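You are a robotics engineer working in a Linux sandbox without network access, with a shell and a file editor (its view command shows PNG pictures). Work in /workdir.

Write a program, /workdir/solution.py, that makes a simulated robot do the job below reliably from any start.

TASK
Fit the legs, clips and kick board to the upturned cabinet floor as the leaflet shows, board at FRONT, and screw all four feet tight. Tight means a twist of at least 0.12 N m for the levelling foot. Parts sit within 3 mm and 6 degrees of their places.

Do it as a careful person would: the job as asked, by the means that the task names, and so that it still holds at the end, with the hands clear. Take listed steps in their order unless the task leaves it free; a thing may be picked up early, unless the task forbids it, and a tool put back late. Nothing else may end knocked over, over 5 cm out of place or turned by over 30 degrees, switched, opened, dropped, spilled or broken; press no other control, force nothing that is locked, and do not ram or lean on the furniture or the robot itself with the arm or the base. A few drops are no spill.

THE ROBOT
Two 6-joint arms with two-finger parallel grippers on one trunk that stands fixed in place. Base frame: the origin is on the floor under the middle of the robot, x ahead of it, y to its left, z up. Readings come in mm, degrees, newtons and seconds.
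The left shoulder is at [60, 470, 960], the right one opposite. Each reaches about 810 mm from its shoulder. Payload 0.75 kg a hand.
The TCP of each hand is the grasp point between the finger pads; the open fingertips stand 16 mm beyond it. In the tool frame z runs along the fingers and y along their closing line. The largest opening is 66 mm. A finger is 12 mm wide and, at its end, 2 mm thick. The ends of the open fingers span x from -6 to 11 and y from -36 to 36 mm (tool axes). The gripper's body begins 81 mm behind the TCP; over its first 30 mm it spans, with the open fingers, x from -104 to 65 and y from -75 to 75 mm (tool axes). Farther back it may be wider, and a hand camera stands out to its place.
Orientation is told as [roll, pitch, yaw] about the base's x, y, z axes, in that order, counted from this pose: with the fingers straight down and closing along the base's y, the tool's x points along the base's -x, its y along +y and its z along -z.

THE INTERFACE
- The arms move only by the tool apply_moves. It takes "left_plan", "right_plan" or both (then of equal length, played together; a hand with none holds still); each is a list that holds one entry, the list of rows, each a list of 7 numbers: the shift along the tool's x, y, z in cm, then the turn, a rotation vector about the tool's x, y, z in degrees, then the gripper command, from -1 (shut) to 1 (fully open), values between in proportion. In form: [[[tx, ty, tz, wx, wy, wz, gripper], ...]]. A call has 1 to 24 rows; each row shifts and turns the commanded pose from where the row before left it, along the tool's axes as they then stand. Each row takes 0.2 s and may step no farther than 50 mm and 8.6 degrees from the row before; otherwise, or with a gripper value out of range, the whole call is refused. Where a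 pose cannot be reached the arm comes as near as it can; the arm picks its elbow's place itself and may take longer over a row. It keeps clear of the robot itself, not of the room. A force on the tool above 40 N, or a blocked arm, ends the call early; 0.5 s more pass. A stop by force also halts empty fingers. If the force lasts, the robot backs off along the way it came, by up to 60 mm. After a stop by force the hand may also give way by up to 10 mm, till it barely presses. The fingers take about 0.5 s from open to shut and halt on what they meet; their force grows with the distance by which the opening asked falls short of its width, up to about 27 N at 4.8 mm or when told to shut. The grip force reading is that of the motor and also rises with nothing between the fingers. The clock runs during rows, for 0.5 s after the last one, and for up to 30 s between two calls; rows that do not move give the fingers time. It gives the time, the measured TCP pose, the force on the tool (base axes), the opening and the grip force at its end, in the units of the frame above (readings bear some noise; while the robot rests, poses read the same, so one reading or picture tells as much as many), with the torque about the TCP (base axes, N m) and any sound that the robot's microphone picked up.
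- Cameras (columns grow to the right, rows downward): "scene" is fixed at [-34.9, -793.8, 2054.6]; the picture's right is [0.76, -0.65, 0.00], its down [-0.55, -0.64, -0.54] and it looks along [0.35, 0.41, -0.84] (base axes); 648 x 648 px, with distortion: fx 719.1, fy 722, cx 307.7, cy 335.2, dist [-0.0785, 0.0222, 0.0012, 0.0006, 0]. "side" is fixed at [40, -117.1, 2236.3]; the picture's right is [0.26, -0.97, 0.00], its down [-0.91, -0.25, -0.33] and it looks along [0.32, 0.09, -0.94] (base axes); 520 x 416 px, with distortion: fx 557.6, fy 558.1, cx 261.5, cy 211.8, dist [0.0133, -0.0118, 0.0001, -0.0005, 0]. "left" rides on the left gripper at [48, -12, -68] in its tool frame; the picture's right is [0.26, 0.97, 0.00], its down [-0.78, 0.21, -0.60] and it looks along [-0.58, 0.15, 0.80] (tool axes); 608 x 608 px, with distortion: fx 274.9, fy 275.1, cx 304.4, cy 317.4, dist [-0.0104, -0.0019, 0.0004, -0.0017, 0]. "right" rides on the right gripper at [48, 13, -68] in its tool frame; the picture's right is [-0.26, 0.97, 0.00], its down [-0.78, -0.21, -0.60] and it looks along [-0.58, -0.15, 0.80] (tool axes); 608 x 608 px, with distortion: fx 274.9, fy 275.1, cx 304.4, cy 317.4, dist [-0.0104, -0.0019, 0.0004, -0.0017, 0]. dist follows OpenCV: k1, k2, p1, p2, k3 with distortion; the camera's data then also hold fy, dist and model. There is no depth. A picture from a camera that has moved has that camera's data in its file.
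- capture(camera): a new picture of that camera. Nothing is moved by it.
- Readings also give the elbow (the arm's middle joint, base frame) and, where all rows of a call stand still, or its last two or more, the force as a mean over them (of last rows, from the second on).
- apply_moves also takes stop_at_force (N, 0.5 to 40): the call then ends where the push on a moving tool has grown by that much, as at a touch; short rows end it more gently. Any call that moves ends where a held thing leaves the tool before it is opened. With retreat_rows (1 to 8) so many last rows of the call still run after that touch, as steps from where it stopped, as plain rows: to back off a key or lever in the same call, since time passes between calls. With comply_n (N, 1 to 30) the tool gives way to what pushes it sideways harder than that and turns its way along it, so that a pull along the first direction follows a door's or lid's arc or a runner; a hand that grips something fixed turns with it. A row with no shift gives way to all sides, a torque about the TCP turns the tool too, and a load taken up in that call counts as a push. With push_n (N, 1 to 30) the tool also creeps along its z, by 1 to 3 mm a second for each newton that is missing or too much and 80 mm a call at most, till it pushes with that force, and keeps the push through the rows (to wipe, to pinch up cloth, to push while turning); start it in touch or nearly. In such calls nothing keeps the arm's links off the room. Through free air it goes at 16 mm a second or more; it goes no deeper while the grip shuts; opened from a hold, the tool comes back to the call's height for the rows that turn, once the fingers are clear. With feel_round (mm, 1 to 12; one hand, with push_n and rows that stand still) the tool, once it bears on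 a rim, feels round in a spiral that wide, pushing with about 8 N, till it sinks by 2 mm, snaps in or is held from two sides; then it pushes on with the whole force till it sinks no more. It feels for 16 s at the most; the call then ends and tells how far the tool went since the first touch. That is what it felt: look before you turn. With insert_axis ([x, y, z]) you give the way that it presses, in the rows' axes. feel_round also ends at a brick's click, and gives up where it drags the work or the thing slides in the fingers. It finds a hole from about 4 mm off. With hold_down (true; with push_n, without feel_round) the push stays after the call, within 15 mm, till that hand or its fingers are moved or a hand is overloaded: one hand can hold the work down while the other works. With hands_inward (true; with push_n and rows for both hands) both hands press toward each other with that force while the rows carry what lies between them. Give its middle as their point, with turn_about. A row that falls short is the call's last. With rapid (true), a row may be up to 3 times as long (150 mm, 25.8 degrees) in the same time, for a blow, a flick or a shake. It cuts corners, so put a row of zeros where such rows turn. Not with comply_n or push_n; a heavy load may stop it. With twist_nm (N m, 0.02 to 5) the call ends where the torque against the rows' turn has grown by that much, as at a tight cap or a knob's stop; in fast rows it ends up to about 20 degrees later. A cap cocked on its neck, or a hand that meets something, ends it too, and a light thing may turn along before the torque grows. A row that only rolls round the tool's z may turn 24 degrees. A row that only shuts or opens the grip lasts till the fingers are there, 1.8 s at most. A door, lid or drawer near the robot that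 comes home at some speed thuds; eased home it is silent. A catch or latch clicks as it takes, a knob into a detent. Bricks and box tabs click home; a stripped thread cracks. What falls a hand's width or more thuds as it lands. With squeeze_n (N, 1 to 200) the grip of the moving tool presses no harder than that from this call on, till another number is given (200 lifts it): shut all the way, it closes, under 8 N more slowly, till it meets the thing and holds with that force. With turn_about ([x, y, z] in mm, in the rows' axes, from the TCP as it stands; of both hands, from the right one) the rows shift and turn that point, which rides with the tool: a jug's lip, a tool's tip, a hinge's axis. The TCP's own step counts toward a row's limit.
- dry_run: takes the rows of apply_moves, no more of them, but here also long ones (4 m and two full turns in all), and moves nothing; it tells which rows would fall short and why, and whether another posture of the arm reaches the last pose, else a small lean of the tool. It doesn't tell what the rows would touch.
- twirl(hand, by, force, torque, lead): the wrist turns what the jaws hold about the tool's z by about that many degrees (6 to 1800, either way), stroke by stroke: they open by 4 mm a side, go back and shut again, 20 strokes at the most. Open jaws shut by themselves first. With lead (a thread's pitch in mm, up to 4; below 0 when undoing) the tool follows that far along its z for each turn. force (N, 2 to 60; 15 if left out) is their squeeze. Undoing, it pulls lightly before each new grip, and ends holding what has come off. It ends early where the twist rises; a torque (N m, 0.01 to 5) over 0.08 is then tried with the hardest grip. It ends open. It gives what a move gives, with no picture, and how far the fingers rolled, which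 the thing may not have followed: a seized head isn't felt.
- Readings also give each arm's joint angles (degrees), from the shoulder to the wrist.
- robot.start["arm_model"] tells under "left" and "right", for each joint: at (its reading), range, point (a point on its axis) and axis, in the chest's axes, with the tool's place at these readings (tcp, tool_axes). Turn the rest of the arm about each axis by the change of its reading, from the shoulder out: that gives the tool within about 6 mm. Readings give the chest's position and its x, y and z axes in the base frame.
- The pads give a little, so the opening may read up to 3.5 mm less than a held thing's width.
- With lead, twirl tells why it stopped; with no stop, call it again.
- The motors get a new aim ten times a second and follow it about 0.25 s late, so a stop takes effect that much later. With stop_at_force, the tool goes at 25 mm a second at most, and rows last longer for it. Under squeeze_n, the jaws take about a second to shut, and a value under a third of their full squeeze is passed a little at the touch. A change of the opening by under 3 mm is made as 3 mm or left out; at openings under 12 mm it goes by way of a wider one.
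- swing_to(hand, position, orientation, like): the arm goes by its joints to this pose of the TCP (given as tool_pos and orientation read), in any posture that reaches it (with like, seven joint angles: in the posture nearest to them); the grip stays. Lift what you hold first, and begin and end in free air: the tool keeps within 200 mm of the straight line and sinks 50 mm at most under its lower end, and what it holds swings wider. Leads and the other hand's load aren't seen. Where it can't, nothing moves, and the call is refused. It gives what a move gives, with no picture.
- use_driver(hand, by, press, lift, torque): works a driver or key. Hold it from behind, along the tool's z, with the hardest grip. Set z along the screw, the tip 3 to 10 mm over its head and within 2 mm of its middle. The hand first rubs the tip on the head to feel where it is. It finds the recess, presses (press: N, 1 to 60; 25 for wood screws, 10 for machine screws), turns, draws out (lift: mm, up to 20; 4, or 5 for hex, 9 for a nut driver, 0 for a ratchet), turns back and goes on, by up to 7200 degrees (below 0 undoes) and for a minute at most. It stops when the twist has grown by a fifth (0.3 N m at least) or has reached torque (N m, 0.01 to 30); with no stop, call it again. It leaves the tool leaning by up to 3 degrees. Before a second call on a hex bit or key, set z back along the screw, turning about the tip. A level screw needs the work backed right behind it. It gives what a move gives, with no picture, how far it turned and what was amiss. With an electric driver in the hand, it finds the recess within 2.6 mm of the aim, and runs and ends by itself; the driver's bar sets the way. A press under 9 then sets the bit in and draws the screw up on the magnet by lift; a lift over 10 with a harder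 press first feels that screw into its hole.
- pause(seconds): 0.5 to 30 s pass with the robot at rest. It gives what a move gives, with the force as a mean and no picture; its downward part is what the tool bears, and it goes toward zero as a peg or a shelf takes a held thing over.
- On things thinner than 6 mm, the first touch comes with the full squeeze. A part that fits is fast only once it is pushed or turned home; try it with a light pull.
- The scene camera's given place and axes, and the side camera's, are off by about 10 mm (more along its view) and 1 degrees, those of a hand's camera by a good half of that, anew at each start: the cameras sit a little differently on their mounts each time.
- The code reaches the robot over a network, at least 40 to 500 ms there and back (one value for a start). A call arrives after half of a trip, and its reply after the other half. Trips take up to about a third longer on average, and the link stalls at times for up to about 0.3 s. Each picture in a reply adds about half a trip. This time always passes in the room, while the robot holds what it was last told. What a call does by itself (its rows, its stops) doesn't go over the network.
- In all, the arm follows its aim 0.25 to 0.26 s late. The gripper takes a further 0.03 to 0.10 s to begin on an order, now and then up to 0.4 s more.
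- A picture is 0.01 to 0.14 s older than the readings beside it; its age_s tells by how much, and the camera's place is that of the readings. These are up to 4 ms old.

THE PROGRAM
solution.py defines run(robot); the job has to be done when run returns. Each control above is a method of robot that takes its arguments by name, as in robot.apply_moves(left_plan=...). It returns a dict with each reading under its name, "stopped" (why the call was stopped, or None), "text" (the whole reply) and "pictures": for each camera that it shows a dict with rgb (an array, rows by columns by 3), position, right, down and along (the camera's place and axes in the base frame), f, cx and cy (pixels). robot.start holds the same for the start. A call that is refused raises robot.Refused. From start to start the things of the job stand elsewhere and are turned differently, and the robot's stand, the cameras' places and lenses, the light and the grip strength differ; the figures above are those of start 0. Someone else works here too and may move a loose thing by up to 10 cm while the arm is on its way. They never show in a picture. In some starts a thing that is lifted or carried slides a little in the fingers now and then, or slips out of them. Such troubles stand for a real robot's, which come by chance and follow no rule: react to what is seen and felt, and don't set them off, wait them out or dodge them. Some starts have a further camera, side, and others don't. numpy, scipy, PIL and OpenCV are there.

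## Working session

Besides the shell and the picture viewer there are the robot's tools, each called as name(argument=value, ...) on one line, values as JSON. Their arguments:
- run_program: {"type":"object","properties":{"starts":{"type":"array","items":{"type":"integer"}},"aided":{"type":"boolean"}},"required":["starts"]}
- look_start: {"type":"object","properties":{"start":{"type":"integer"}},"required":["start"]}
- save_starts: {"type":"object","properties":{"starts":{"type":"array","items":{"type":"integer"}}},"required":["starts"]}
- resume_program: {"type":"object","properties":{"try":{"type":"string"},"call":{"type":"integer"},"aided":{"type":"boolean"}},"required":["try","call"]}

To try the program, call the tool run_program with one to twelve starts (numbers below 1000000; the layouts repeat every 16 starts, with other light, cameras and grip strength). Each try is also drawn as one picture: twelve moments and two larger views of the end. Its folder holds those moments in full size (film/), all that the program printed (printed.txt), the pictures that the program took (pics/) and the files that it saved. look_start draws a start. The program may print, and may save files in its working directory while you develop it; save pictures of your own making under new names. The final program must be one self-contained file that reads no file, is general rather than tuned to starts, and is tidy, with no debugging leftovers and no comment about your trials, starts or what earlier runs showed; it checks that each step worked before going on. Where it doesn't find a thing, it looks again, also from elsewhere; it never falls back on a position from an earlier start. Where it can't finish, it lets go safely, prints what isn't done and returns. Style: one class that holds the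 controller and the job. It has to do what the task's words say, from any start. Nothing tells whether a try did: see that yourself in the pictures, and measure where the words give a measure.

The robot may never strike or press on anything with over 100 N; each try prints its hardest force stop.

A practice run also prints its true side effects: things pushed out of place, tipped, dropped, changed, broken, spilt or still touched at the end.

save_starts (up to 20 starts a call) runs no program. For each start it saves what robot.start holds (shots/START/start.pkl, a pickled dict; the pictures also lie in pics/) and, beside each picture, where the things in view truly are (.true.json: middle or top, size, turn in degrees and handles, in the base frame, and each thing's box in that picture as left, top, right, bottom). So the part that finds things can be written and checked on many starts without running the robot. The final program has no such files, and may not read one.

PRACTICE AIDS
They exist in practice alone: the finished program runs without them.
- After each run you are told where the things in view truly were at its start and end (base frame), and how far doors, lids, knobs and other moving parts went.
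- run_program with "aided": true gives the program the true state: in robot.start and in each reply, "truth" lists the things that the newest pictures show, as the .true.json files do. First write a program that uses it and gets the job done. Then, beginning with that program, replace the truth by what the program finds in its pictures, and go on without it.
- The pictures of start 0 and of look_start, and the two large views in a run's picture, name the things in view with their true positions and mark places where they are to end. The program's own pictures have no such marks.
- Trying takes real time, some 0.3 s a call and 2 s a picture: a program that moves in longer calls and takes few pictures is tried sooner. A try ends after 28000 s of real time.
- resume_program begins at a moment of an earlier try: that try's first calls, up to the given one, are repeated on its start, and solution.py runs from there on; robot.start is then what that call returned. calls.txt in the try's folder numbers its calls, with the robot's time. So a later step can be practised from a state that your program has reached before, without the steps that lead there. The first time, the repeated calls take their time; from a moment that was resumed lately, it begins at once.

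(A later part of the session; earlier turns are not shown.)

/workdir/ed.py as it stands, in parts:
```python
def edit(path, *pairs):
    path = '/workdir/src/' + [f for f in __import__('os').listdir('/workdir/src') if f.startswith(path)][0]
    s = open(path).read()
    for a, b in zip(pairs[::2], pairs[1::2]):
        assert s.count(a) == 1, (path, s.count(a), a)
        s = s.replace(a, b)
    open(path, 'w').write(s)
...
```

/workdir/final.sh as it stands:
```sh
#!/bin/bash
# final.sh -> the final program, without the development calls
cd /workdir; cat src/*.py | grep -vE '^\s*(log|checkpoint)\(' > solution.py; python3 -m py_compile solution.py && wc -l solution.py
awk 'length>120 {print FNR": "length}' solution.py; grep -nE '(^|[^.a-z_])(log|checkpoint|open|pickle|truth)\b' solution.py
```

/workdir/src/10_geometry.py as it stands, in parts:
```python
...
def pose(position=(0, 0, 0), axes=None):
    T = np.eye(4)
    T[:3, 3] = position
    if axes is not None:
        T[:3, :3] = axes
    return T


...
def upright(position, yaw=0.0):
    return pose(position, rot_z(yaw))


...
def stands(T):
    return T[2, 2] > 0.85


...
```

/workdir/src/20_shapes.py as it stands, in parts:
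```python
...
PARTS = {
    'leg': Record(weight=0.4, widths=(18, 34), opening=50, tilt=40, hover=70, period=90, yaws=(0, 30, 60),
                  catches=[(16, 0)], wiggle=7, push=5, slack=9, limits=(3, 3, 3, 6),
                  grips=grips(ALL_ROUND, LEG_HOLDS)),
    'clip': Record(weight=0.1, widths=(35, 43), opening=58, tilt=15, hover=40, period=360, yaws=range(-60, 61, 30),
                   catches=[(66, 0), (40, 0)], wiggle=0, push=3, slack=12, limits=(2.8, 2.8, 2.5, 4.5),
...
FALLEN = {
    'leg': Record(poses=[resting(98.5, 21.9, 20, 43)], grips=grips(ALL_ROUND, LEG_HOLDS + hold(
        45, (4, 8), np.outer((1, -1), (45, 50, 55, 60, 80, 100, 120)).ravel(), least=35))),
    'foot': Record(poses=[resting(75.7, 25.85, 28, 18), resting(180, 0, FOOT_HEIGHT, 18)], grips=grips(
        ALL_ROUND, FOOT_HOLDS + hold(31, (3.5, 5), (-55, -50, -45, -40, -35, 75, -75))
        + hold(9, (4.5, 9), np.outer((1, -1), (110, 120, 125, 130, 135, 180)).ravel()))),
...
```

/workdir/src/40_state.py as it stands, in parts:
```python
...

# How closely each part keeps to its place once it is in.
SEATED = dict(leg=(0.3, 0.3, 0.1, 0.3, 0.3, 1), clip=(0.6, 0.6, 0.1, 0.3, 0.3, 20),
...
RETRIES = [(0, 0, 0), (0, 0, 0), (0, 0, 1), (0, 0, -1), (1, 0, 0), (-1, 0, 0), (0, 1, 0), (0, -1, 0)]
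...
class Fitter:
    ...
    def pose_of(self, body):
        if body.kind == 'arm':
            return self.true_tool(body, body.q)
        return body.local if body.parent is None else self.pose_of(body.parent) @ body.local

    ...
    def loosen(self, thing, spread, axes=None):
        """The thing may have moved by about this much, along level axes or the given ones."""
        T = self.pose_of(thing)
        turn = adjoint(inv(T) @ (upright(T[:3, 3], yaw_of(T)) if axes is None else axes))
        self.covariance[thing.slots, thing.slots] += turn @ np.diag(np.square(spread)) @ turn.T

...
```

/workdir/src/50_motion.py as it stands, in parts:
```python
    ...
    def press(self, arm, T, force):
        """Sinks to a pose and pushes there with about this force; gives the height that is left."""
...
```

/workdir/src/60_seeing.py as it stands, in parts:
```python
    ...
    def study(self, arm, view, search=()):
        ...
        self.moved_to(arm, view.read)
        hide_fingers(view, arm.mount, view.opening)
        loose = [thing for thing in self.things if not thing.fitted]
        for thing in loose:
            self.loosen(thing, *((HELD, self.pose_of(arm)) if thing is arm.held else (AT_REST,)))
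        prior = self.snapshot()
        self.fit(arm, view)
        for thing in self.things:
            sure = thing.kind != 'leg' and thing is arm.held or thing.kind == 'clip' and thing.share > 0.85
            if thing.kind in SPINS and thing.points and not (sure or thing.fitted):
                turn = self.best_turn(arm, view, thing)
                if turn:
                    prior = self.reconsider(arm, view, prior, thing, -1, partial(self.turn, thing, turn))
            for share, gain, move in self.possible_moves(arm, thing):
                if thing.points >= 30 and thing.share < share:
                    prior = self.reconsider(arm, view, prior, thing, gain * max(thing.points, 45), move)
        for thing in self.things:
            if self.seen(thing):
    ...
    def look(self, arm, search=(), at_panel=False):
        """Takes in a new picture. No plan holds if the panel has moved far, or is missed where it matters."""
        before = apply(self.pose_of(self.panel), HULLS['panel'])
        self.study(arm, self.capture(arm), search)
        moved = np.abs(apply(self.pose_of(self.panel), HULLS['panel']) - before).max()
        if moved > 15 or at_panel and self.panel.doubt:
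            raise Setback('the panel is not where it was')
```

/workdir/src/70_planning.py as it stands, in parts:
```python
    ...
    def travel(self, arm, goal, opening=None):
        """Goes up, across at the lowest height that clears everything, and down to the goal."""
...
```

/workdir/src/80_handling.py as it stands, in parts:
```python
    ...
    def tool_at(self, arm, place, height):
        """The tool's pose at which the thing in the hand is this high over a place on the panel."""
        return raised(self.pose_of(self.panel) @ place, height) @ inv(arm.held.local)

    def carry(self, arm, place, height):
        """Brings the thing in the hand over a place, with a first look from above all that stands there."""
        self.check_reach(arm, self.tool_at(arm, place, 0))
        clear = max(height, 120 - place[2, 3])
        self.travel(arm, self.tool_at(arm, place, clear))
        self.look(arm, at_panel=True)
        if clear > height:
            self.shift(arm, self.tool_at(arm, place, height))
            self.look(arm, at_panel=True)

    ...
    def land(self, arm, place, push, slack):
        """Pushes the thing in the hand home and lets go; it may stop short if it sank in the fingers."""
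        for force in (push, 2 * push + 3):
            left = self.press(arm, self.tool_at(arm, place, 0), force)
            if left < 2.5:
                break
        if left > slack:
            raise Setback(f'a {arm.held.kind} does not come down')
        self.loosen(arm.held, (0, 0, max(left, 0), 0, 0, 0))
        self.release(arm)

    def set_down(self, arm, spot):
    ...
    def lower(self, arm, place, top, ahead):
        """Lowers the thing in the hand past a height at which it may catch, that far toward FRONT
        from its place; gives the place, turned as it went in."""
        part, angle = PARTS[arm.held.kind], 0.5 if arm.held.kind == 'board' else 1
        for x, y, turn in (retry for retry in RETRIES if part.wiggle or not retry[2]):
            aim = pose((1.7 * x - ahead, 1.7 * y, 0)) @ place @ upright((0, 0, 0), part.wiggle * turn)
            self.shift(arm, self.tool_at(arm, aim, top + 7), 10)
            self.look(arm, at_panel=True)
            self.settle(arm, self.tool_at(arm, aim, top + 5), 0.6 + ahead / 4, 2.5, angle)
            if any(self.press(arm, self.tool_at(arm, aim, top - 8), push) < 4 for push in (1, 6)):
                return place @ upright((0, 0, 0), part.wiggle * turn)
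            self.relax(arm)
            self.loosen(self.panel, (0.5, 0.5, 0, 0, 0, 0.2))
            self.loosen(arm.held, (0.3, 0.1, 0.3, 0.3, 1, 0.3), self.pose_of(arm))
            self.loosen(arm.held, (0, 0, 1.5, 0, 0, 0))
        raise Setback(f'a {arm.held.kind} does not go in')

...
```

```bash
cd /workdir; cat src/70_planning.py; cat src/20_shapes.py | sed -n 1,289p
```

```text
    # ------------------------------------------------------------ planning

    def obstacles(self, without=None):
        return ([(thing.kind, self.pose_of(thing)) for thing in self.things if thing is not without]
                + [('table', pose((0, 0, TABLE_Z)))]
                + [('leaflet', self.pose_of(panel) @ LEAFLET) for panel in self.all_of('panel')])

    def room(self, arm, tools, opening, obstacles, load=()):
        """The gaps that the hand and the points of its load leave to each obstacle at each pose."""
        points = np.vstack([hand_points(opening), np.reshape(load, (-1, 3))])
        cloud = (points @ tools[:, :3, :3].transpose(0, 2, 1) + tools[:, None, :3, 3]).reshape(-1, 3)
        return np.array([gaps(kind, T, cloud).reshape(len(tools), -1).min(1) for kind, T in obstacles])

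    def strain(self, arm, tools, tilt):
        """A cost for each tool pose: of nearing the joints' limits, of a twisted wrist, of another tilt."""
        e, fingers = arm.errors, tools[:, :3, 2]
        q = inverse(arm.shoulder + e[:3], tools @ inv(twist(e[12:18]))) - e[3:9] - (0, e[9], e[10], 0, 0, 0)
        spare = np.minimum(q - JOINT_LOW, JOINT_HIGH - q) / JOINT_EASE
        outward = unit((tools[:, :3, 3] - HAND * fingers - arm.shoulder) * (1, 1, 0))
        twisted = np.degrees(np.arccos((np.cross(tools[:, :3, 1], (0, 0, 1)) * outward).sum(1).clip(-1, 1)))
        tilted = np.degrees(np.arccos(-fingers[:, 2].clip(-1, 1)))
        cost = (5 * np.exp(-spare.clip(-1)).sum(1) + (twisted / 50) ** 2 + ((tilted - tilt) / 20) ** 2
                + (tools[:, 2, 1] / 0.15) ** 2)
        return np.where((spare.min(1) > -0.5) & (twisted < 150), cost, np.inf)

    def grips_of(self, thing):
        return (FALLEN if thing.kind in FALLEN and not stands(self.pose_of(thing)) else PARTS)[thing.kind].grips

    def grip_costs(self, arm, thing, T, rough=False):
        """The cost of each grip on the thing at pose T; a rough one leaves the surroundings out."""
        part, own = PARTS[thing.kind], self.grips_of(thing)
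        tools = T @ own.poses
        cost = np.full(tools.shape[:2], np.inf)
        usable = (tools[..., 2, 2] < -0.4) & (np.abs(tools[..., 2, 1]) < 0.52)
        cost[usable] = self.strain(arm, tools[usable], part.tilt)
        usable = cost < 20
        if usable.any() and not rough:
            room = self.room(arm, tools[usable], part.opening, self.obstacles(thing))
            around = self.room(arm, tools[usable], part.opening, [(thing.kind, T)])[0]
            cost[usable] += np.where((room.min(0) > 3) & (around > 3), crowding(room), np.inf)
        return np.where(usable, cost + own.cost, np.inf)

    def family_costs(self, thing, T, rough=False):
        """For both arms, the least cost among grips that differ only by a turn that doesn't matter."""
        costs = np.array([self.grip_costs(arm, thing, T, rough) for arm in self.arms])
        if not stands(T):
            costs[:] = costs.min(1, keepdims=True)
        return costs.reshape(2, 360 // PARTS[thing.kind].period, -1).min(1)

    def table(self):
        """The outline of the table as far as it was seen bare."""
        bare = cv2.morphologyEx(self.bare, cv2.MORPH_OPEN, np.ones((7, 7), np.uint8))
        count, labels = cv2.connectedComponents(cv2.dilate(bare, np.ones((9, 9), np.uint8)))
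        widest = np.argmax(np.bincount(labels[bare > 0], minlength=count))
        corners = [apply(self.pose_of(panel), HULLS['panel'])[:, :2] for panel in self.all_of('panel')]
        points = np.vstack([GRID[(labels == widest) & (bare > 0)], MIDDLE, *corners])
        return cv2.convexHull(points.astype(np.float32))

    def spots(self, thing):
        """Poses on the panel and on the table at which the thing would stand firmly, or lie if it isn't upright."""
        panel, table, here = self.pose_of(self.panel), self.table(), self.pose_of(thing)
        base = dict(board=block([0], (-50, 50), [0]), clip=block((0, -20), [0], [0])).get(thing.kind, np.zeros((1, 3)))
        stances = [(np.eye(4), PARTS[thing.kind].yaws, 20, base)]
        if not stands(here):
            stances += [(stance, range(0, 360, 360 if on_end(stance) else 30), 40, block((-30, 30), [0], [0]))
                        for stance in FALLEN[thing.kind].poses]
        elif PARTS[thing.kind].period == 360:
            stances.append((np.eye(4), [yaw_of(inv(panel) @ here)], 20, base))
        for stance, yaws, pace, base in stances:
            for spot in (upright(p, yaw) for p in block(range(-205, 120, pace), range(-340, 341, pace), [0])
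                         for yaw in yaws):
                if (np.abs(apply(spot, base)) <= (118 if thing.kind == 'board' else 108, 125, 0)).all():
                    yield panel @ raised(spot, PANEL_TOP) @ stance
                elif all(cv2.pointPolygonTest(table, p[:2].tolist(), True) > 30 for p in apply(panel @ spot, base)):
                    yield panel @ spot @ stance

    def is_free(self, thing, T, reserved=()):
        hull = apply(T, HULLS[thing.kind])
        hull[:, 2] = hull[:, 2].clip(hull[:, 2].min() + 8)
        return all(gaps(kind, other, hull).min() > 6 for kind, other in self.obstacles(thing) + list(reserved))

    def plan_route(self, thing, goal, tried=()):
        """The first carry on the thing's best way to the goal, which may lead over spots between;
        holds that were tried at the goal before are less welcome."""
        places, own = [self.pose_of(thing), goal], self.grips_of(thing)
        costs = np.array([self.family_costs(thing, T) for T in places])
        costs[1] += np.resize([8.0 * blind + 2 * tried.count(k) for k, blind in enumerate(own.blind)], costs.shape[2])
        if costs[0].min() < np.inf and costs.sum(0).min() >= DETOUR + 2 * costs.min((1, 2)).sum():
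            places += self.spots(thing)
            costs = np.array(list(costs) + [self.family_costs(thing, T, True) + 1.5 for T in places[2:]])
        costs, checked = costs.reshape(len(places), -1), {0, 1}
        while True:
            cost, choice, route = cheapest_route(costs)
            if cost == np.inf:
                return Record(cost=cost)
            if checked.issuperset(route):
                break
            k = next(k for k in route if k not in checked)
            costs[k] = self.family_costs(thing, places[k]).ravel() if self.is_free(thing, places[k]) else np.inf
            checked.add(k)
        side, family = divmod(choice, costs.shape[1] // 2)
        families = costs.shape[1] // 2 if stands(places[0]) else len(own.cost)
        alike = self.grip_costs(self.arms[side], thing, places[0]).reshape(-1, families)[:, family % families]
        grip = own.poses.reshape(-1, families, 4, 4)[np.argmin(alike), family % families]
        return Record(cost=cost, arm=self.arms[side], grip=grip, hold=family % len(own.cost),
                      spot=places[route[0]] if route else None)

    def hold_costs(self, arm, places):
        """The cost of bringing the thing in the hand to each of these poses."""
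        part, tools = PARTS[arm.held.kind], np.array(places) @ inv(arm.held.local)
        cost = self.strain(arm, tools, np.degrees(np.arccos(-tools[:, 2, 2].clip(-1, 1))))
        usable = cost < 30
        if usable.any():
            room = self.room(arm, tools[usable], part.opening, self.obstacles(arm.held))
            cost[usable] += np.where(room.min(0) > 1, crowding(room), np.inf)
        return np.where(cost < 30, cost, np.inf)

    def best_like(self, arm, place):
        """Of the poses on the panel that are as good as this one, the best for the thing in the hand,
        and its cost; on its side, the thing is to lie between level fingers."""
        closing = np.degrees(np.arctan2(*arm.held.local[1, :2]))
        turns = range(0, 360, PARTS[arm.held.kind].period) if on_end(place) else (closing, closing + 180)
        alike = np.array([place @ upright((0, 0, 0), turn) for turn in turns])
        cost = self.hold_costs(arm, self.pose_of(self.panel) @ alike)
        return alike[np.argmin(cost)], cost.min()

    def plan_view(self, point, things):
        """The arm and its pose from which most is seen of these things around a point."""
        best, view = Record(cost=np.inf), read_picture(self.robot.start['pictures']['left'])
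        hide_fingers(view, self.arms[0].mount, FULL_OPENING)
        for arm in self.arms:
            bearing = np.degrees(np.arctan2(*(point - arm.shoulder)[1::-1]))
            tools = np.array([hand_pose(point, bearing + turn, tilt) @ pose((-12, 0, -distance))
                              for turn in (-60, -30, 0, 30, 60) for tilt in (0, 15, 30, 45) for distance in (75, 115)])
            room = self.room(arm, tools, FULL_OPENING, self.obstacles())
            costs = np.where(room.min(0) > 12, self.strain(arm, tools, 20), np.inf) + arm.parked
            for cost, tool in zip(costs[costs < 6], tools[costs < 6]):
                back = inv(tool @ arm.mount)
                scene = [(thing.kind, back @ self.pose_of(thing)) for thing in things + self.things]
                cost += sum(400 / (10 + len(contour(view, scene, i).points)) for i in range(len(things)))
                if cost < best.cost:
                    best = Record(cost=cost, arm=arm, tool=tool)
        return best

    def plan_strokes(self, foot):
        """The arm, its grip on the foot and the widest good range of headings for turning it."""
        axis = upright(apply(self.pose_of(self.panel), (*foot.local[:2, 3], FOOT_END)))
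        best = Record(cost=np.inf)
        for arm in self.arms:
            costs = self.grip_costs(arm, foot, axis)
            for span in range(2, 15):
                windows = np.array([np.roll(costs, k, 0) for k in range(span + 1)])
                total = (windows.max(0) + windows.mean(0)) / 2 + 45 / span
                first, variant = np.unravel_index(np.argmin(total), total.shape)
                if total[first, variant] < best.cost:
                    best = Record(cost=total[first, variant], arm=arm, first=10 * first, span=10 * span,
                                  grip=PARTS['foot'].grips.poses[0, variant])
        return best

    def travel(self, arm, goal, opening=None):
        """Goes up, across at the lowest height that clears everything, and down to the goal."""
        start, obstacles = self.pose_of(arm), self.obstacles(arm.held)
        load = apply(arm.held.local, HULLS[arm.held.kind]) if arm.held else ()
        for height in np.arange(min(start[2, 3], goal[2, 3]), TABLE_Z + 330, 15).tolist() + [TABLE_Z + 330]:
            up, over = (raised(T, max(0, height - T[2, 3])) for T in (start, goal))
            corner = self.joints_for(arm, up)
            across = self.arc(arm, corner, self.joints_for(arm, over))
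            tools = np.array([self.true_tool(arm, q) for q in [corner] + across])
            if self.room(arm, tools, FULL_OPENING, obstacles, load).min() > 22:
                break
        rise = self.line(arm, start, up) + [corner] if up[2, 3] > start[2, 3] else []
        sink = [across[-1]] + self.line(arm, over, goal) if over[2, 3] > goal[2, 3] else []
        arm.trim = np.zeros(6)
        self.follow(arm, rise + across + sink, opening)

# ---------------------------------------------------------------- shapes of the parts

# Each material has a colour for its sides and one for its top, which catches more light.
COLOURS = dict(black=((35, 35, 37), (45, 45, 47)), rim=((35, 35, 37), (85, 85, 87)),
               panel=((90, 70, 42), (175, 140, 95)), table=((130, 155, 130), (130, 155, 130)),
               oak=((130, 88, 48), (130, 88, 48)), grey=((60, 62, 62), (125, 125, 130)),
               red=((90, 30, 25), (185, 70, 65)), steel=((70, 68, 62), (210, 210, 215)),
               blue=((50, 90, 170), (50, 90, 170)), other=((140, 140, 130), (140, 140, 130)),
               hollow=((20, 20, 20), (20, 20, 20)), vague=((1, 1, 1), (1, 1, 1)))
MATERIALS = list(COLOURS)
VAGUE = MATERIALS.index('vague')
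GLARE = dict(black=(0, 0, 0.42), rim=(0, 0, 0.42), red=(0, 0, 0.42), oak=(0.3, 0.2, 0.12))
FACES = np.log(np.reshape(list(COLOURS.values()), (-1, 3)))


def contrast(a, b):
    """Weights of red, green and blue that answer to a step from face a to face b."""
    step = FACES[b] - FACES[a]
    light, hue = step.mean(), step - step.mean()
    weights = np.zeros(3)
    if abs(light) > 0.55:
        weights += np.sign(light) / 5
    if np.linalg.norm(hue) > 0.12 and a // 2 != b // 2:
        weights += unit(hue) * (1.0 if weights.any() else 1.5)
    return weights


CONTRAST = np.array([[contrast(a, b) for b in range(len(FACES))] for a in range(len(FACES))])


def box(material, x0, x1, y0, y1, z0, z1):
    return Record(form='box', material=MATERIALS.index(material), lit=z1,
                  low=np.array([x0, y0, z0], float), high=np.array([x1, y1, z1], float))


def cylinder(material, x, y, radius, z0, z1, bore=0.0, shaded=False):
    return Record(form='cylinder', material=MATERIALS.index(material), lit=z1 + shaded,
                  centre=np.array([x, y], float), radius=radius, z0=z0, z1=z1, bore=bore)


def decal(material, corners, z):
    return Record(form='decal', material=MATERIALS.index(material),
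                  corners=np.array(corners, float), z=z, lit=z)


# The panel's x points away from FRONT and its y to the left; z counts from the table.
TABLE_Z = 750.0
PANEL_TOP, SOCKET_FLOOR, SOCKET_TOP, CLIP_SEAT = 18.0, 22.0, 38.0, 42.0
SOCKETS = {('front', 'left'): (-58.0, 105.0), ('front', 'right'): (-58.0, -105.0),
           ('rear', 'left'): (88.0, 105.0), ('rear', 'right'): (88.0, -105.0)}
FOOT_HEIGHT, BOARD_HEIGHT, REST_HEIGHT = 36.0, 92.0, 8.0
FOOT_START, FOOT_END, PITCH = 92.0, 82.5, 3.0
EYE, PIN = 36.0, 17.75

SHAPES = {
    'table': [box('table', -2000, 2000, -2000, 2000, -40, 0)],
    'panel': [box('panel', -130, 130, -145, 145, 0, PANEL_TOP),
              decal('blue', [(-100, 0), (-78.3, -19.7), (-78.3, 19.7)], PANEL_TOP + 0.1)]
    + [solid for x, y in SOCKETS.values() for solid in (
        cylinder('black', x, y, 30.8, PANEL_TOP, 21.6),
        box('rim', x - 18, x + 18, y - 18, y + 18, 21.6, SOCKET_TOP),
        decal('vague', np.add((x, y), [(-14, -14), (14, -14), (14, 14), (-14, 14)]), SOCKET_TOP + 0.1))],
    'leg': [box('black', -11.8, 11.8, -11.8, 11.8, 0.6, 16), cylinder('black', 0, 0, 21.9, 16, 20),
            cylinder('black', 0, 0, 15.85, 20, 59.7), cylinder('black', 0, 0, 12.75, 59.7, 85.6)],
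    'clip': [cylinder('red', 0, 0, 20.2, 0, 14, 16.8), cylinder('red', -EYE, 0, 7.6, 0, 14, 3.8),
             box('red', -29.5, -18, -6, 6, 0, 14)],
    'foot': [cylinder('grey', 0, 0, 18.7, 0, 28), cylinder('grey', 0, 0, 25.85, 28, 34.5, shaded=True),
             cylinder('grey', 0, 0, 24.1, 34.5, FOOT_HEIGHT), cylinder('hollow', 0, 0, 13.7, -0.05, 0)],
    'board': [box('oak', -7.75, 7.75, -145, 145, 0, BOARD_HEIGHT)]
    + [solid for y in (-105, 105) for solid in (
        box('steel', 7.75, 9.25, y - 11.3, y + 11.3, 45.6, 64.2),
        box('steel', 7.75, 21.45, y - 8, y + 8, 38.7, 46.4),
        cylinder('steel', PIN, y, 2.7, 28.3, 38.7))],
    'rest': [box('panel', -32, 32, -75, 75, 0, REST_HEIGHT)]
    + [box('panel', x - 4.15, x + 4.15, y - 13, y + 13, REST_HEIGHT, 25.4)
       for x in (-13.55, 13.55) for y in (-58, 58)],
    'leaflet': [box('other', 0, 100, -165, 270, 0, 300)],
}
LEAFLET = pose((147, 0, 0), rot_y(20))


def hit(solid, origin, rays):
    """How far along each ray it meets the solid."""
    with np.errstate(divide='ignore', invalid='ignore'):
        if solid.form == 'decal':
            t = (solid.z - origin[2]) / rays[:, 2]
            p = origin[:2] + t[:, None] * rays[:, :2]
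            inside = t > 0
            for a, b in zip(solid.corners, np.roll(solid.corners, -1, 0)):
                inside &= (b[0] - a[0]) * (p[:, 1] - a[1]) > (b[1] - a[1]) * (p[:, 0] - a[0])
            return np.where(inside, t, np.inf)
        if solid.form == 'box':
            a, b = (solid.low - origin) / rays, (solid.high - origin) / rays
            enter, leave = np.minimum(a, b).max(1), np.maximum(a, b).min(1)
        else:
            offset = origin[:2] - solid.centre
            square, middle = (rays[:, :2] ** 2).sum(1), -rays[:, :2] @ offset

            def crossings(radius):
                half = np.sqrt(middle ** 2 - square * (offset @ offset - radius ** 2))
                return (middle - half) / square, (middle + half) / square

            a, b = (solid.z0 - origin[2]) / rays[:, 2], (solid.z1 - origin[2]) / rays[:, 2]
            near, far = crossings(solid.radius)
            enter, leave = np.maximum(near, np.minimum(a, b)), np.minimum(far, np.maximum(a, b))
            if solid.bore:
                near, far = crossings(solid.bore)
                enter = np.where((near < enter) & (enter < far), far, enter)
        return np.where((enter < leave) & (enter > 0), enter, np.inf)


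def edges(solid, eye):
    """Points along the solid's edges and outline, about evenly as the eye sees them, with their directions."""
    lines, points, directions = [], [], []
    if solid.form == 'box':
        for k in range(3):
            for first in (solid.low, solid.high):
                for second in (solid.low, solid.high):
                    a = solid.low.copy()
                    a[(k + 1) % 3], a[(k + 2) % 3] = first[(k + 1) % 3], second[(k + 2) % 3]
                    lines.append((a, a + np.eye(3)[k] * (solid.high - solid.low)))
    elif solid.form == 'decal':
        corners = np.c_[solid.corners, np.full(len(solid.corners), solid.z)]
        lines = list(zip(corners, np.roll(corners, -1, 0)))
    else:
        to_eye = eye[:2] - solid.centre
        bearing = np.arctan2(to_eye[1], to_eye[0])
        for radius in filter(None, (solid.radius, solid.bore)):
            a = bearing + np.linspace(0, 2 * np.pi, int(10 + 2 * radius), endpoint=False)
            for z in (solid.z0, solid.z1):
                points.append(np.c_[solid.centre + radius * np.c_[np.cos(a), np.sin(a)], z + 0 * a])
                directions.append(np.c_[-np.sin(a), np.cos(a), 0 * a])
        half = np.arccos(min(1.0, solid.radius / (np.linalg.norm(to_eye) + 1e-9)))
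        for a in (bearing + half, bearing - half):
            x, y = solid.centre + solid.radius * np.array([np.cos(a), np.sin(a)])
            lines.append((np.array([x, y, solid.z0]), np.array([x, y, solid.z1])))
    for a, b in lines:
        length = np.linalg.norm(b - a)
        n, way = int(np.clip(length / 2, 1, 24 + length / 7)), (b - a) / length
        nearest = (eye - a) @ way
        aside = np.linalg.norm(a + nearest * way - eye) + 40
        angles = np.linspace(*np.arctan2((-nearest, length - nearest), aside), 2 * n + 1)[1::2]
        points.append(a + way * (nearest + aside * np.tan(angles))[:, None])
        directions.append(np.tile(way, (n, 1)))
    return np.vstack(points), np.vstack(directions)


def distance(solid, points):
    """Signed distance of points from a box or a cylinder."""
    if solid.form == 'box':
        out = np.maximum(solid.low - points, points - solid.high)
    else:
        out = np.c_[np.linalg.norm(points[:, :2] - solid.centre, axis=1) - solid.radius,
                    np.maximum(solid.z0 - points[:, 2], points[:, 2] - solid.z1)]
    return np.linalg.norm(np.maximum(out, 0), axis=1) + np.minimum(out.max(1), 0)


HULLS = {kind: np.vstack([edges(s, np.array([999.0, 0, 0]))[0][::5] for s in shape])
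         for kind, shape in SHAPES.items()}
BOUNDS = {kind: box('other', *np.c_[hull.min(0), hull.max(0)].ravel()) for kind, hull in HULLS.items()}


def gaps(kind, T, points, far=40.0):
    """How far points are from a thing at pose T; farther ones count as that far."""
    local, out = apply(inv(T), points), np.full(len(points), far)
    near = ((local > BOUNDS[kind].low - far) & (local < BOUNDS[kind].high + far)).all(1)
    if near.any():
        out[near] = np.min([distance(s, local[near]) for s in SHAPES[kind] if s.form != 'decal'], 0)
    return np.minimum(out, far)


# A finger seen from its tip: the corners there, and how its far inner edge and its near outer
# edge run back toward the palm (for the finger at +y, less half the opening).
TIP_FAR, TIP_NEAR = np.array([-0.5, 0, 16]), np.array([9.2, 2.1, 16])
EDGE_FAR, EDGE_NEAR = np.array([-0.359, 0.098, -1]), np.array([0.203, 0.426, -1])
FULL_OPENING = 66.0


def finger_edges(opening):
    """Points on the outline of both fingers, their directions and the way into the finger."""
    runs = ((TIP_FAR, EDGE_FAR, 45, 30, (3, 1, -2)), (TIP_NEAR, EDGE_NEAR, 28, 30, (-3, 0, -1)),
            (TIP_FAR, np.array([1.0, 0, 0]), 8.2, 8, (0, 0.3, -3)))
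    rows = [np.array([start + (0, opening / 2, 0) + t * way, unit(way), inward]) * (1, side, 1)
            for side in (1, -1) for start, way, length, n, inward in runs
            for t in np.linspace(1.5, length, n)]
    return np.transpose(rows, (1, 0, 2))


def window_edges(outward):
    """Points that far outside the three-cornered window in the pad of each open finger."""
    return np.array([(3 + t * slope + outward * np.sign(slope), side * (34.8 + EDGE_FAR[1] * t), -2.5 - t)
                     for side in (1, -1) for slope, depths in ((-0.352, (6, 9, 12, 16, 20)), (0.207, (6, 9, 12)))
                     for t in depths])


def block(xs, ys, zs):
    return np.array(np.meshgrid(xs, ys, zs), float).reshape(3, -1).T


# The rest of the hand: the fingers' rail, a housing on one side, the camera on the other, the wrist.
BODY = np.vstack([block((-31, 0, 33), np.linspace(-76, 76, 11), (-73, -98)),
                  block((-104, -80, -56), (-25, 0, 25), (-95, -135)),
                  block((42, 56, 70), (-26, -9, 9, 26), (-62, -78, -95)),
                  block((-36, 0, 36), (-36, -12, 12, 36), (-115, -140, -165, -190, -215, -240))])


def hand_points(opening):
    """Points on the hand's surface, but for the very tips of the fingers, in the tool's frame."""
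    z = np.array([10, 3, -6, -16, -26, -36, -46, -56, -68])
    far, near, thick = (np.interp(-z, (-16, 46, 56, 68), values) for values in (
        (-1, -27, -26, -23), (10, 31, 29, 23), (3, 31, 31, 31)))
    return np.vstack([BODY] + [np.c_[x, side * (opening / 2 + y), z] for side in (1, -1)
                               for x in (far, (far + near) / 2, near) for y in (0 * z, thick / 2, thick)])


def hold(height, pad, tilts, cost=0.0, least=0):
    """Ways to bring a point of the pads to a part's axis, and the least tilt of the hand at which its
    camera sees the end of the part that is to go in."""
    return [Record(pose=hand_pose((0, 0, height), 0, tilt) @ pose((-pad[0], 0, -pad[1])), cost=cost,
                   blind=tilt < least) for tilt in tilts]


def grips(turns, holds):
    """Tool poses on a part, by their turn about its axis and their hold."""
    return Record(poses=np.array([[upright((0, 0, 0), turn) @ way.pose for way in holds] for turn in turns]),
                  cost=np.array([way.cost for way in holds]), blind=np.array([way.blind for way in holds]))


def resting(tilt, radius, height, middle):
    """The pose of a round part that lies tilted on a rim, with its middle over the origin."""
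    axes = rot_y(tilt)
    return pose((-axes[0, 2] * middle, 0, -axes[2] @ (radius, 0, height)), axes)


ALL_ROUND = range(0, 360, 10)
LEG_HOLDS = hold(47, (3, 0), range(20, 66, 5), least=35) + hold(76, (4, 6), range(20, 66, 5), 4, 45)
FOOT_HOLDS = hold(31, (3.5, 5), range(0, 66, 5)) + hold(32, (4.5, 11), range(0, 66, 5), 1.5)

# Of each part: its weight (N), the least and greatest width that the grip reads, the opening with
# which the fingers go round it, the tilt of the hand that suits it, how high above its grip the hand
# looks at it, the turn after which it looks the same, the turns in which it may be set aside, the
# heights above its seat at which it may catch on the way in (each with a lead toward FRONT), the turn
# by which it is wiggled there, the push that seats it, how far above the seat it may be let go, how
# far it may seem to sit off (along x, y and z, in angle), and its grips.
PARTS = {
    'leg': Record(weight=0.4, widths=(18, 34), opening=50, tilt=40, hover=70, period=90, yaws=(0, 30, 60),
                  catches=[(16, 0)], wiggle=7, push=5, slack=9, limits=(3, 3, 3, 6),
                  grips=grips(ALL_ROUND, LEG_HOLDS)),
    'clip': Record(weight=0.1, widths=(35, 43), opening=58, tilt=15, hover=40, period=360, yaws=range(-60, 61, 30),
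                   catches=[(66, 0), (40, 0)], wiggle=0, push=3, slack=12, limits=(2.8, 2.8, 2.5, 4.5),
                   grips=grips(np.r_[-50:51:10, 130:231:10], hold(10, (4.5, 10), range(0, 46, 5)))),
    'board': Record(weight=2.0, widths=(12, 19), opening=44, tilt=10, hover=50, period=360, yaws=range(-105, 16, 15),
                    catches=[(38, 4), (10, 0)], wiggle=0.6, push=4, slack=6, limits=(3.4, 1.6, 2.5, 4),
                    grips=grips((90, 270), hold(78, (3, 0), range(-10, 41, 5), least=-10))),
    'foot': Record(weight=0.4, widths=(33, 54), opening=66, tilt=20, hover=40, period=10, yaws=(0,),
                   catches=[(16, 0)], wiggle=0, push=1, slack=10, limits=(4, 4, 6, 9),
                   grips=grips(ALL_ROUND, FOOT_HOLDS)),
}

# The poses in which a part that fell may lie (on its side first), and its grips then.
FALLEN = {
    'leg': Record(poses=[resting(98.5, 21.9, 20, 43)], grips=grips(ALL_ROUND, LEG_HOLDS + hold(
        45, (4, 8), np.outer((1, -1), (45, 50, 55, 60, 80, 100, 120)).ravel(), least=35))),
    'foot': Record(poses=[resting(75.7, 25.85, 28, 18), resting(180, 0, FOOT_HEIGHT, 18)], grips=grips(
        ALL_ROUND, FOOT_HOLDS + hold(31, (3.5, 5), (-55, -50, -45, -40, -35, 75, -75))
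        + hold(9, (4.5, 9), np.outer((1, -1), (110, 120, 125, 130, 135, 180)).ravel()))),
}


def seat(kind, socket):
    """A part's pose on the panel when it has been put in its place."""
    if kind == 'board':
        return pose((SOCKETS['front', 'left'][0] - EYE - PIN, 0, PANEL_TOP))
    return pose((*SOCKETS[socket], dict(leg=SOCKET_FLOOR, clip=CLIP_SEAT, foot=FOOT_START)[kind]))


# A board that hangs by its pins tips outward, about a line through this point.
PIVOT = np.array([-7.75, 0, 26])


def tipped(angle):
    return seat('board', None) @ pose(PIVOT, rot_y(-angle)) @ pose(-PIVOT)


CORNERS = [('rear', 'left'), ('rear', 'right'), ('front', 'left'), ('front', 'right')]
ORDER = ([('leg', corner) for corner in CORNERS] + [('clip', corner) for corner in CORNERS[:1:-1]]
         + [('board', ('front',))] + [('foot', corner) for corner in CORNERS])
```

```bash
cd /workdir; cat ed.py; cat > /tmp/e.py <<'EOF'
from ed import *
edit('60', """            sure = thing.kind != 'leg' and thing is arm.held or thing.kind == 'clip' and thing.share > 0.85
""", """            sure = dict(board=thing.parent, clip=thing is arm.held or thing.share > 0.85).get(thing.kind)
""")
EOF
grep -n "SPINS" src/*.py | head -20; cat why.sh seg.sh; cat dev/wrap.py
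```

```text
def edit(path, *pairs):
    path = '/workdir/src/' + [f for f in __import__('os').listdir('/workdir/src') if f.startswith(path)][0]
    s = open(path).read()
    for a, b in zip(pairs[::2], pairs[1::2]):
        assert s.count(a) == 1, (path, s.count(a), a)
        s = s.replace(a, b)
    open(path, 'w').write(s)
def swap(path, start, end, new):
    """Replaces the text from the start marker up to (not including) the end marker."""
    path = '/workdir/src/' + [f for f in __import__('os').listdir('/workdir/src') if f.startswith(path)][0]
    s = open(path).read(); assert s.count(start) == 1, (s.count(start), start)
    i = s.index(start); j = s.index(end, i + 1) if end else len(s)
    open(path, 'w').write(s[:i] + new + s[j:])
src/32_seeds.py:47:SPINS = dict(board=(0, 180), leg=range(0, 90, 5), clip=range(0, 360, 8))
src/40_state.py:83:                       share=0.0, points=0, trust=0.0, doubt=0, votes=np.zeros(len(SPINS.get(kind, ()))))
src/40_state.py:205:        thing.votes = np.roll(thing.votes, -round(angle / SPINS[thing.kind][1]))
src/60_seeing.py:89:        start, angles, votes = thing.local, SPINS[thing.kind], thing.votes
src/60_seeing.py:120:        turn = kind in SPINS and thing.points and thing.share > 0.25 and self.best_turn(arm, view, thing)
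src/60_seeing.py:265:            if thing.kind in SPINS and thing.points and not (sure or thing.fitted):
#!/bin/bash
# why.sh RUNDIR... : setbacks, searches and stops
for d in "$@"; do echo "== $d $(tail -1 $d/printed.txt | cut -c1-100)"; grep -E 'SETBACK|!!|Traceback|Error|search' $d/debug.txt | cut -c1-140 | awk '{k=$0; sub(/^\[[0-9]+\] /,"",k); if(k==p){n++} else {if(n) print "   ...x" n+1; n=0; print}; p=k} END{if(n) print "   ...x" n+1}'; done
#!/bin/bash
# seg.sh RUNDIR from to [exclude regex]
awk -F'[][]' -v a=$2 -v b=$3 '$2>=a && $2<=b' $1/debug.txt | grep -vE "${4:-settle|seed|again}" | cut -c1-${W:-160}

# ---- development: logging, checkpoints, drawings
import gzip
LOG = open('debug.txt', 'w'); R = None
def log(*a):
    print(f'[{R.n}]' if R else '', *[round(float(x), 2) if isinstance(x, (float, np.floating)) else x for x in a], file=LOG, flush=True)
exec(open('/workdir/dev/draw.py').read())
def state_of(f): return {k: v for k, v in f.__dict__.items() if k != 'robot'}
_study = Fitter.study; _capture = Fitter.capture
def capture(self, arm):
    v = _capture(self, arm); v.n = R.n; return v
def study(self, arm, view, search=()):
    os.makedirs('st', exist_ok=True)
    with gzip.open(f'st/{view.n:04d}.pkl.gz', 'wb', 1) as o: pickle.dump((state_of(self), arm.side, view.read, view.opening, list(search)), o)
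    t0 = time.process_time(); _study(self, arm, view, search)
    log('  look', view.n, arm.side, f'{time.process_time() - t0:.1f}s', ' '.join(f'{t.kind[:2]}{i}{"H" if t is arm.held else ""}:{t.share:.2f}/{t.points}{"?" * t.doubt}' for i, t in enumerate(self.things) if t.points or t.doubt))
    if arm.held: log('       in hand', untwist(arm.held.local))
    cv2.imwrite(f'st/fit_{view.n:04d}_0.jpg', drawn(self, arm, view, 1.5, str(view.n))[:800], [1, 88])
Fitter.study = study; Fitter.capture = capture
def checkpoint(f, name):
    name = name.replace(' ', '_')
    pickle.dump((R.n, state_of(f)), open(f'cp_{R.n:04d}_{name}.pkl', 'wb')); log('CHECKPOINT', name, 'call', R.n, 'time', f.reading['time'])
    R.save()
_assemble = Fitter.assemble
def assemble(self):
    try: _assemble(self)
    except Exception: log(traceback.format_exc()); raise
Fitter.assemble = assemble
def begin(robot):
    global R
    R = Recorder(robot)
    if robot.start['time'] > 0.5:
        f = Fitter.__new__(Fitter); R.n, d = pickle.load(open(open('/workdir/resume.txt').read().strip(), 'rb')); f.__dict__.update(d); f.robot = R; f.surveyed = True
        log('resumed', f.reading['time'], robot.start['time'])
    else:
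        f = Fitter(R)
    return f
def run(robot):
    f = begin(robot)
    try:
        f.work()
    except Exception:
        log(traceback.format_exc()); print(traceback.format_exc()[-600:])
    finally:
        R.save()
        print('calls', R.n, 'time', f.reading['time'], 'undone', [s.name for s in f.steps if not s.done], 'failures', sum(s.failures for s in f.steps))
```

```bash
cd /workdir; cat > /tmp/e.py <<'EOF'
from ed import *
edit('60', """            sure = thing.kind != 'leg' and thing is arm.held or thing.kind == 'clip' and thing.share > 0.85
""", """            sure = dict(board=thing.parent, clip=thing is arm.held or thing.share > 0.85).get(thing.kind)
""")
edit('70', """        if not stands(here):
            stances +=""", """        if thing.kind in FALLEN and not stands(here):
            stances +=""")
edit('20', "wiggle=7,", "wiggle=3.5,")
edit('80', """        self.travel(arm, self.tool_at(arm, place, clear))
        self.look(arm, at_panel=True)
""", """        self.travel(arm, self.tool_at(arm, place, clear))
        if arm.held.kind == 'leg':
            self.loosen(arm.held, SPUN, self.pose_of(arm.held))
        self.look(arm, at_panel=True)
""",
"""            if left < 2.5:
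                break
        if left > slack:
""", """            if left < 2.5:
                break
        for turn in filter(None, np.multiply(PARTS[arm.held.kind].wiggle, (1, -1, 2, -2))):
            if left > slack:
                left = self.press(arm, self.tool_at(arm, place @ upright((0, 0, 0), turn), 0), push)
        if left > slack:
""",
"""        part, angle = PARTS[arm.held.kind], 0.5 if arm.held.kind == 'board' else 1
        for x, y, turn in (retry for retry in RETRIES if part.wiggle or not retry[2]):
            aim = pose((1.7 * x - ahead, 1.7 * y, 0)) @ place @ upright((0, 0, 0), part.wiggle * turn)
""", """        part, angle = PARTS[arm.held.kind], 0.5 if arm.held.kind == 'board' else 1
        for k, (x, y, turn) in enumerate(retry for retry in RETRIES if part.wiggle or not retry[2]):
            aim = pose((1.7 * x - ahead, 1.7 * y, 0)) @ place @ upright((0, 0, 0), part.wiggle * turn)
            if k and arm.held.kind == 'leg':
                self.carry(arm, aim, top + 20)
""",
"""self.tool_at(arm, aim, top - 8), push)""", """self.tool_at(arm, aim, max(top - 10, 2)), push)""")
edit('40', """# How closely each part keeps""", """# By how much a round part may have turned about its own axis in the fingers.
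SPUN = (0, 0, 0, 0, 0, 3)

# How closely each part keeps""")
EOF
PYTHONPATH=/workdir python3 /tmp/e.py && ./final.sh; diff -r src src_bak_033 | head -120
```

```text
2124 solution.py
358:    """Points that far outside the three-cornered window in the pad of each open finger."""
649:    """The hand camera's true pose on the tool, from the open fingers in its views.
1118:        """Moves along joint positions and rests at the last; the fingers open first."""
diff -r src/20_shapes.py src_bak_033/20_shapes.py
247c247
<                   catches=[(16, 0)], wiggle=3.5, push=5, slack=9, limits=(3, 3, 3, 6),
---
>                   catches=[(16, 0)], wiggle=7, push=5, slack=9, limits=(3, 3, 3, 6),
diff -r src/40_state.py src_bak_033/40_state.py
29,31d28
< # By how much a round part may have turned about its own axis in the fingers.
< SPUN = (0, 0, 0, 0, 0, 3)
< 
117,120d113
<     @property
<     def clip_steps(self):
<         return [step for step in self.steps if step.kind == 'clip']
< 
187,195d179
<     def pin(self, board):
<         """Takes the board to stand on the panel with its pins in the eyes of the clips."""
<         self.loosen(board, (4, 4, 2, 2, 2, 1))
<         self.lay(board, self.board_step.place, 0.2)
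<         for step in self.clip_steps:
<             point = (PIN, step.place[1, 3], 0)
<             self.constrain(board, lambda T, clip: (apply(T, point) - apply(clip, (-EYE, 0, 0)))[:2], (0.6, 0.6),
<                            step.thing)
< 
212,215c196,198
<     def constrain(self, thing, misses, spread, *others):
<         """Takes in that these functions of the thing's pose on its parent, and of others' poses, are about zero."""
<         poses = [body.local for body in (thing, *others)]
<         now = np.array(misses(*poses))
---
>     def constrain(self, thing, misses, spread):
>         """Takes in that these functions of the thing's pose on its parent are about zero."""
>         now = np.array(misses(thing.local))
217,219c200,201
<         for k, body in enumerate((thing, *others)):
<             H[:, body.slots] = np.transpose([(misses(*poses[:k], poses[k] @ twist(step), *poses[k + 1:]) - now) / 0.01
<                                              for step in 0.01 * np.eye(6)])
---
>         H[:, thing.slots] = np.transpose([(misses(thing.local @ twist(step)) - now) / 0.01
>                                           for step in 0.01 * np.eye(6)])
diff -r src/60_seeing.py src_bak_033/60_seeing.py
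243,246c243,245
<         moves, board = [], thing.kind == 'board'
<         if board and thing.parent and thing.parent.kind == 'panel' and self.near_seat(thing):
<             if not thing.fitted and all(step.thing for step in self.clip_steps):
<                 moves.append((np.inf, -0.1, partial(self.pin, thing)))
---
>         moves = []
>         on_panel = thing.parent and thing.parent.kind == 'panel'
>         if thing.kind == 'board' and on_panel and self.threaded(self.board_step, thing):
249c248
<             moves.append((0.8 if board else GOOD_FIT, 0.15, partial(loosen, PUSHED)))
---
>             moves.append((GOOD_FIT, 0.15, partial(loosen, PUSHED)))
264c263
<             sure = dict(board=thing.parent, clip=thing is arm.held or thing.share > 0.85).get(thing.kind)
---
>             sure = thing.kind != 'leg' and thing is arm.held or thing.kind == 'clip' and thing.share > 0.85
diff -r src/70_planning.py src_bak_033/70_planning.py
27c27
<         return (FALLEN if thing.kind in FALLEN and not stands(self.pose_of(thing)) else PARTS)[thing.kind].grips
---
>         return (PARTS if stands(self.pose_of(thing)) else FALLEN)[thing.kind].grips
64c64
<         if thing.kind in FALLEN and not stands(here):
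---
>         if not stands(here):
diff -r src/80_handling.py src_bak_033/80_handling.py
112,113d111
<         if arm.held.kind == 'leg':
<             self.loosen(arm.held, SPUN, self.pose_of(arm.held))
135,137d132
<         for turn in filter(None, np.multiply(PARTS[arm.held.kind].wiggle, (1, -1, 2, -2))):
<             if left > slack:
<                 left = self.press(arm, self.tool_at(arm, place @ upright((0, 0, 0), turn), 0), push)
186,188d180
<     def near_seat(self, board):
<         return np.linalg.norm(self.offset(self.board_step, board)[1][:2]) < 20
< 
232c224
<         for k, (x, y, turn) in enumerate(retry for retry in RETRIES if part.wiggle or not retry[2]):
---
>         for x, y, turn in (retry for retry in RETRIES if part.wiggle or not retry[2]):
234,235d225
<             if k and arm.held.kind == 'leg':
<                 self.carry(arm, aim, top + 20)
239c229
<             if any(self.press(arm, self.tool_at(arm, aim, max(top - 10, 2)), push) < 4 for push in (1, 6)):
---
>             if any(self.press(arm, self.tool_at(arm, aim, top - 8), push) < 4 for push in (1, 6)):
274c264
<         for clip in [step for step in self.clip_steps if step.thing]:
---
>         for clip in [step for step in self.steps if step.thing and step.kind == 'clip']:
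290c280
<                         for step in self.clip_steps], 0) * (1, 1, 0)
---
>                         for step in self.steps if step.kind == 'clip'], 0) * (1, 1, 0)
394c384
<             if self.near_seat(board):
---
>             if np.linalg.norm(self.offset(step, board)[1][:2]) < 20:
```

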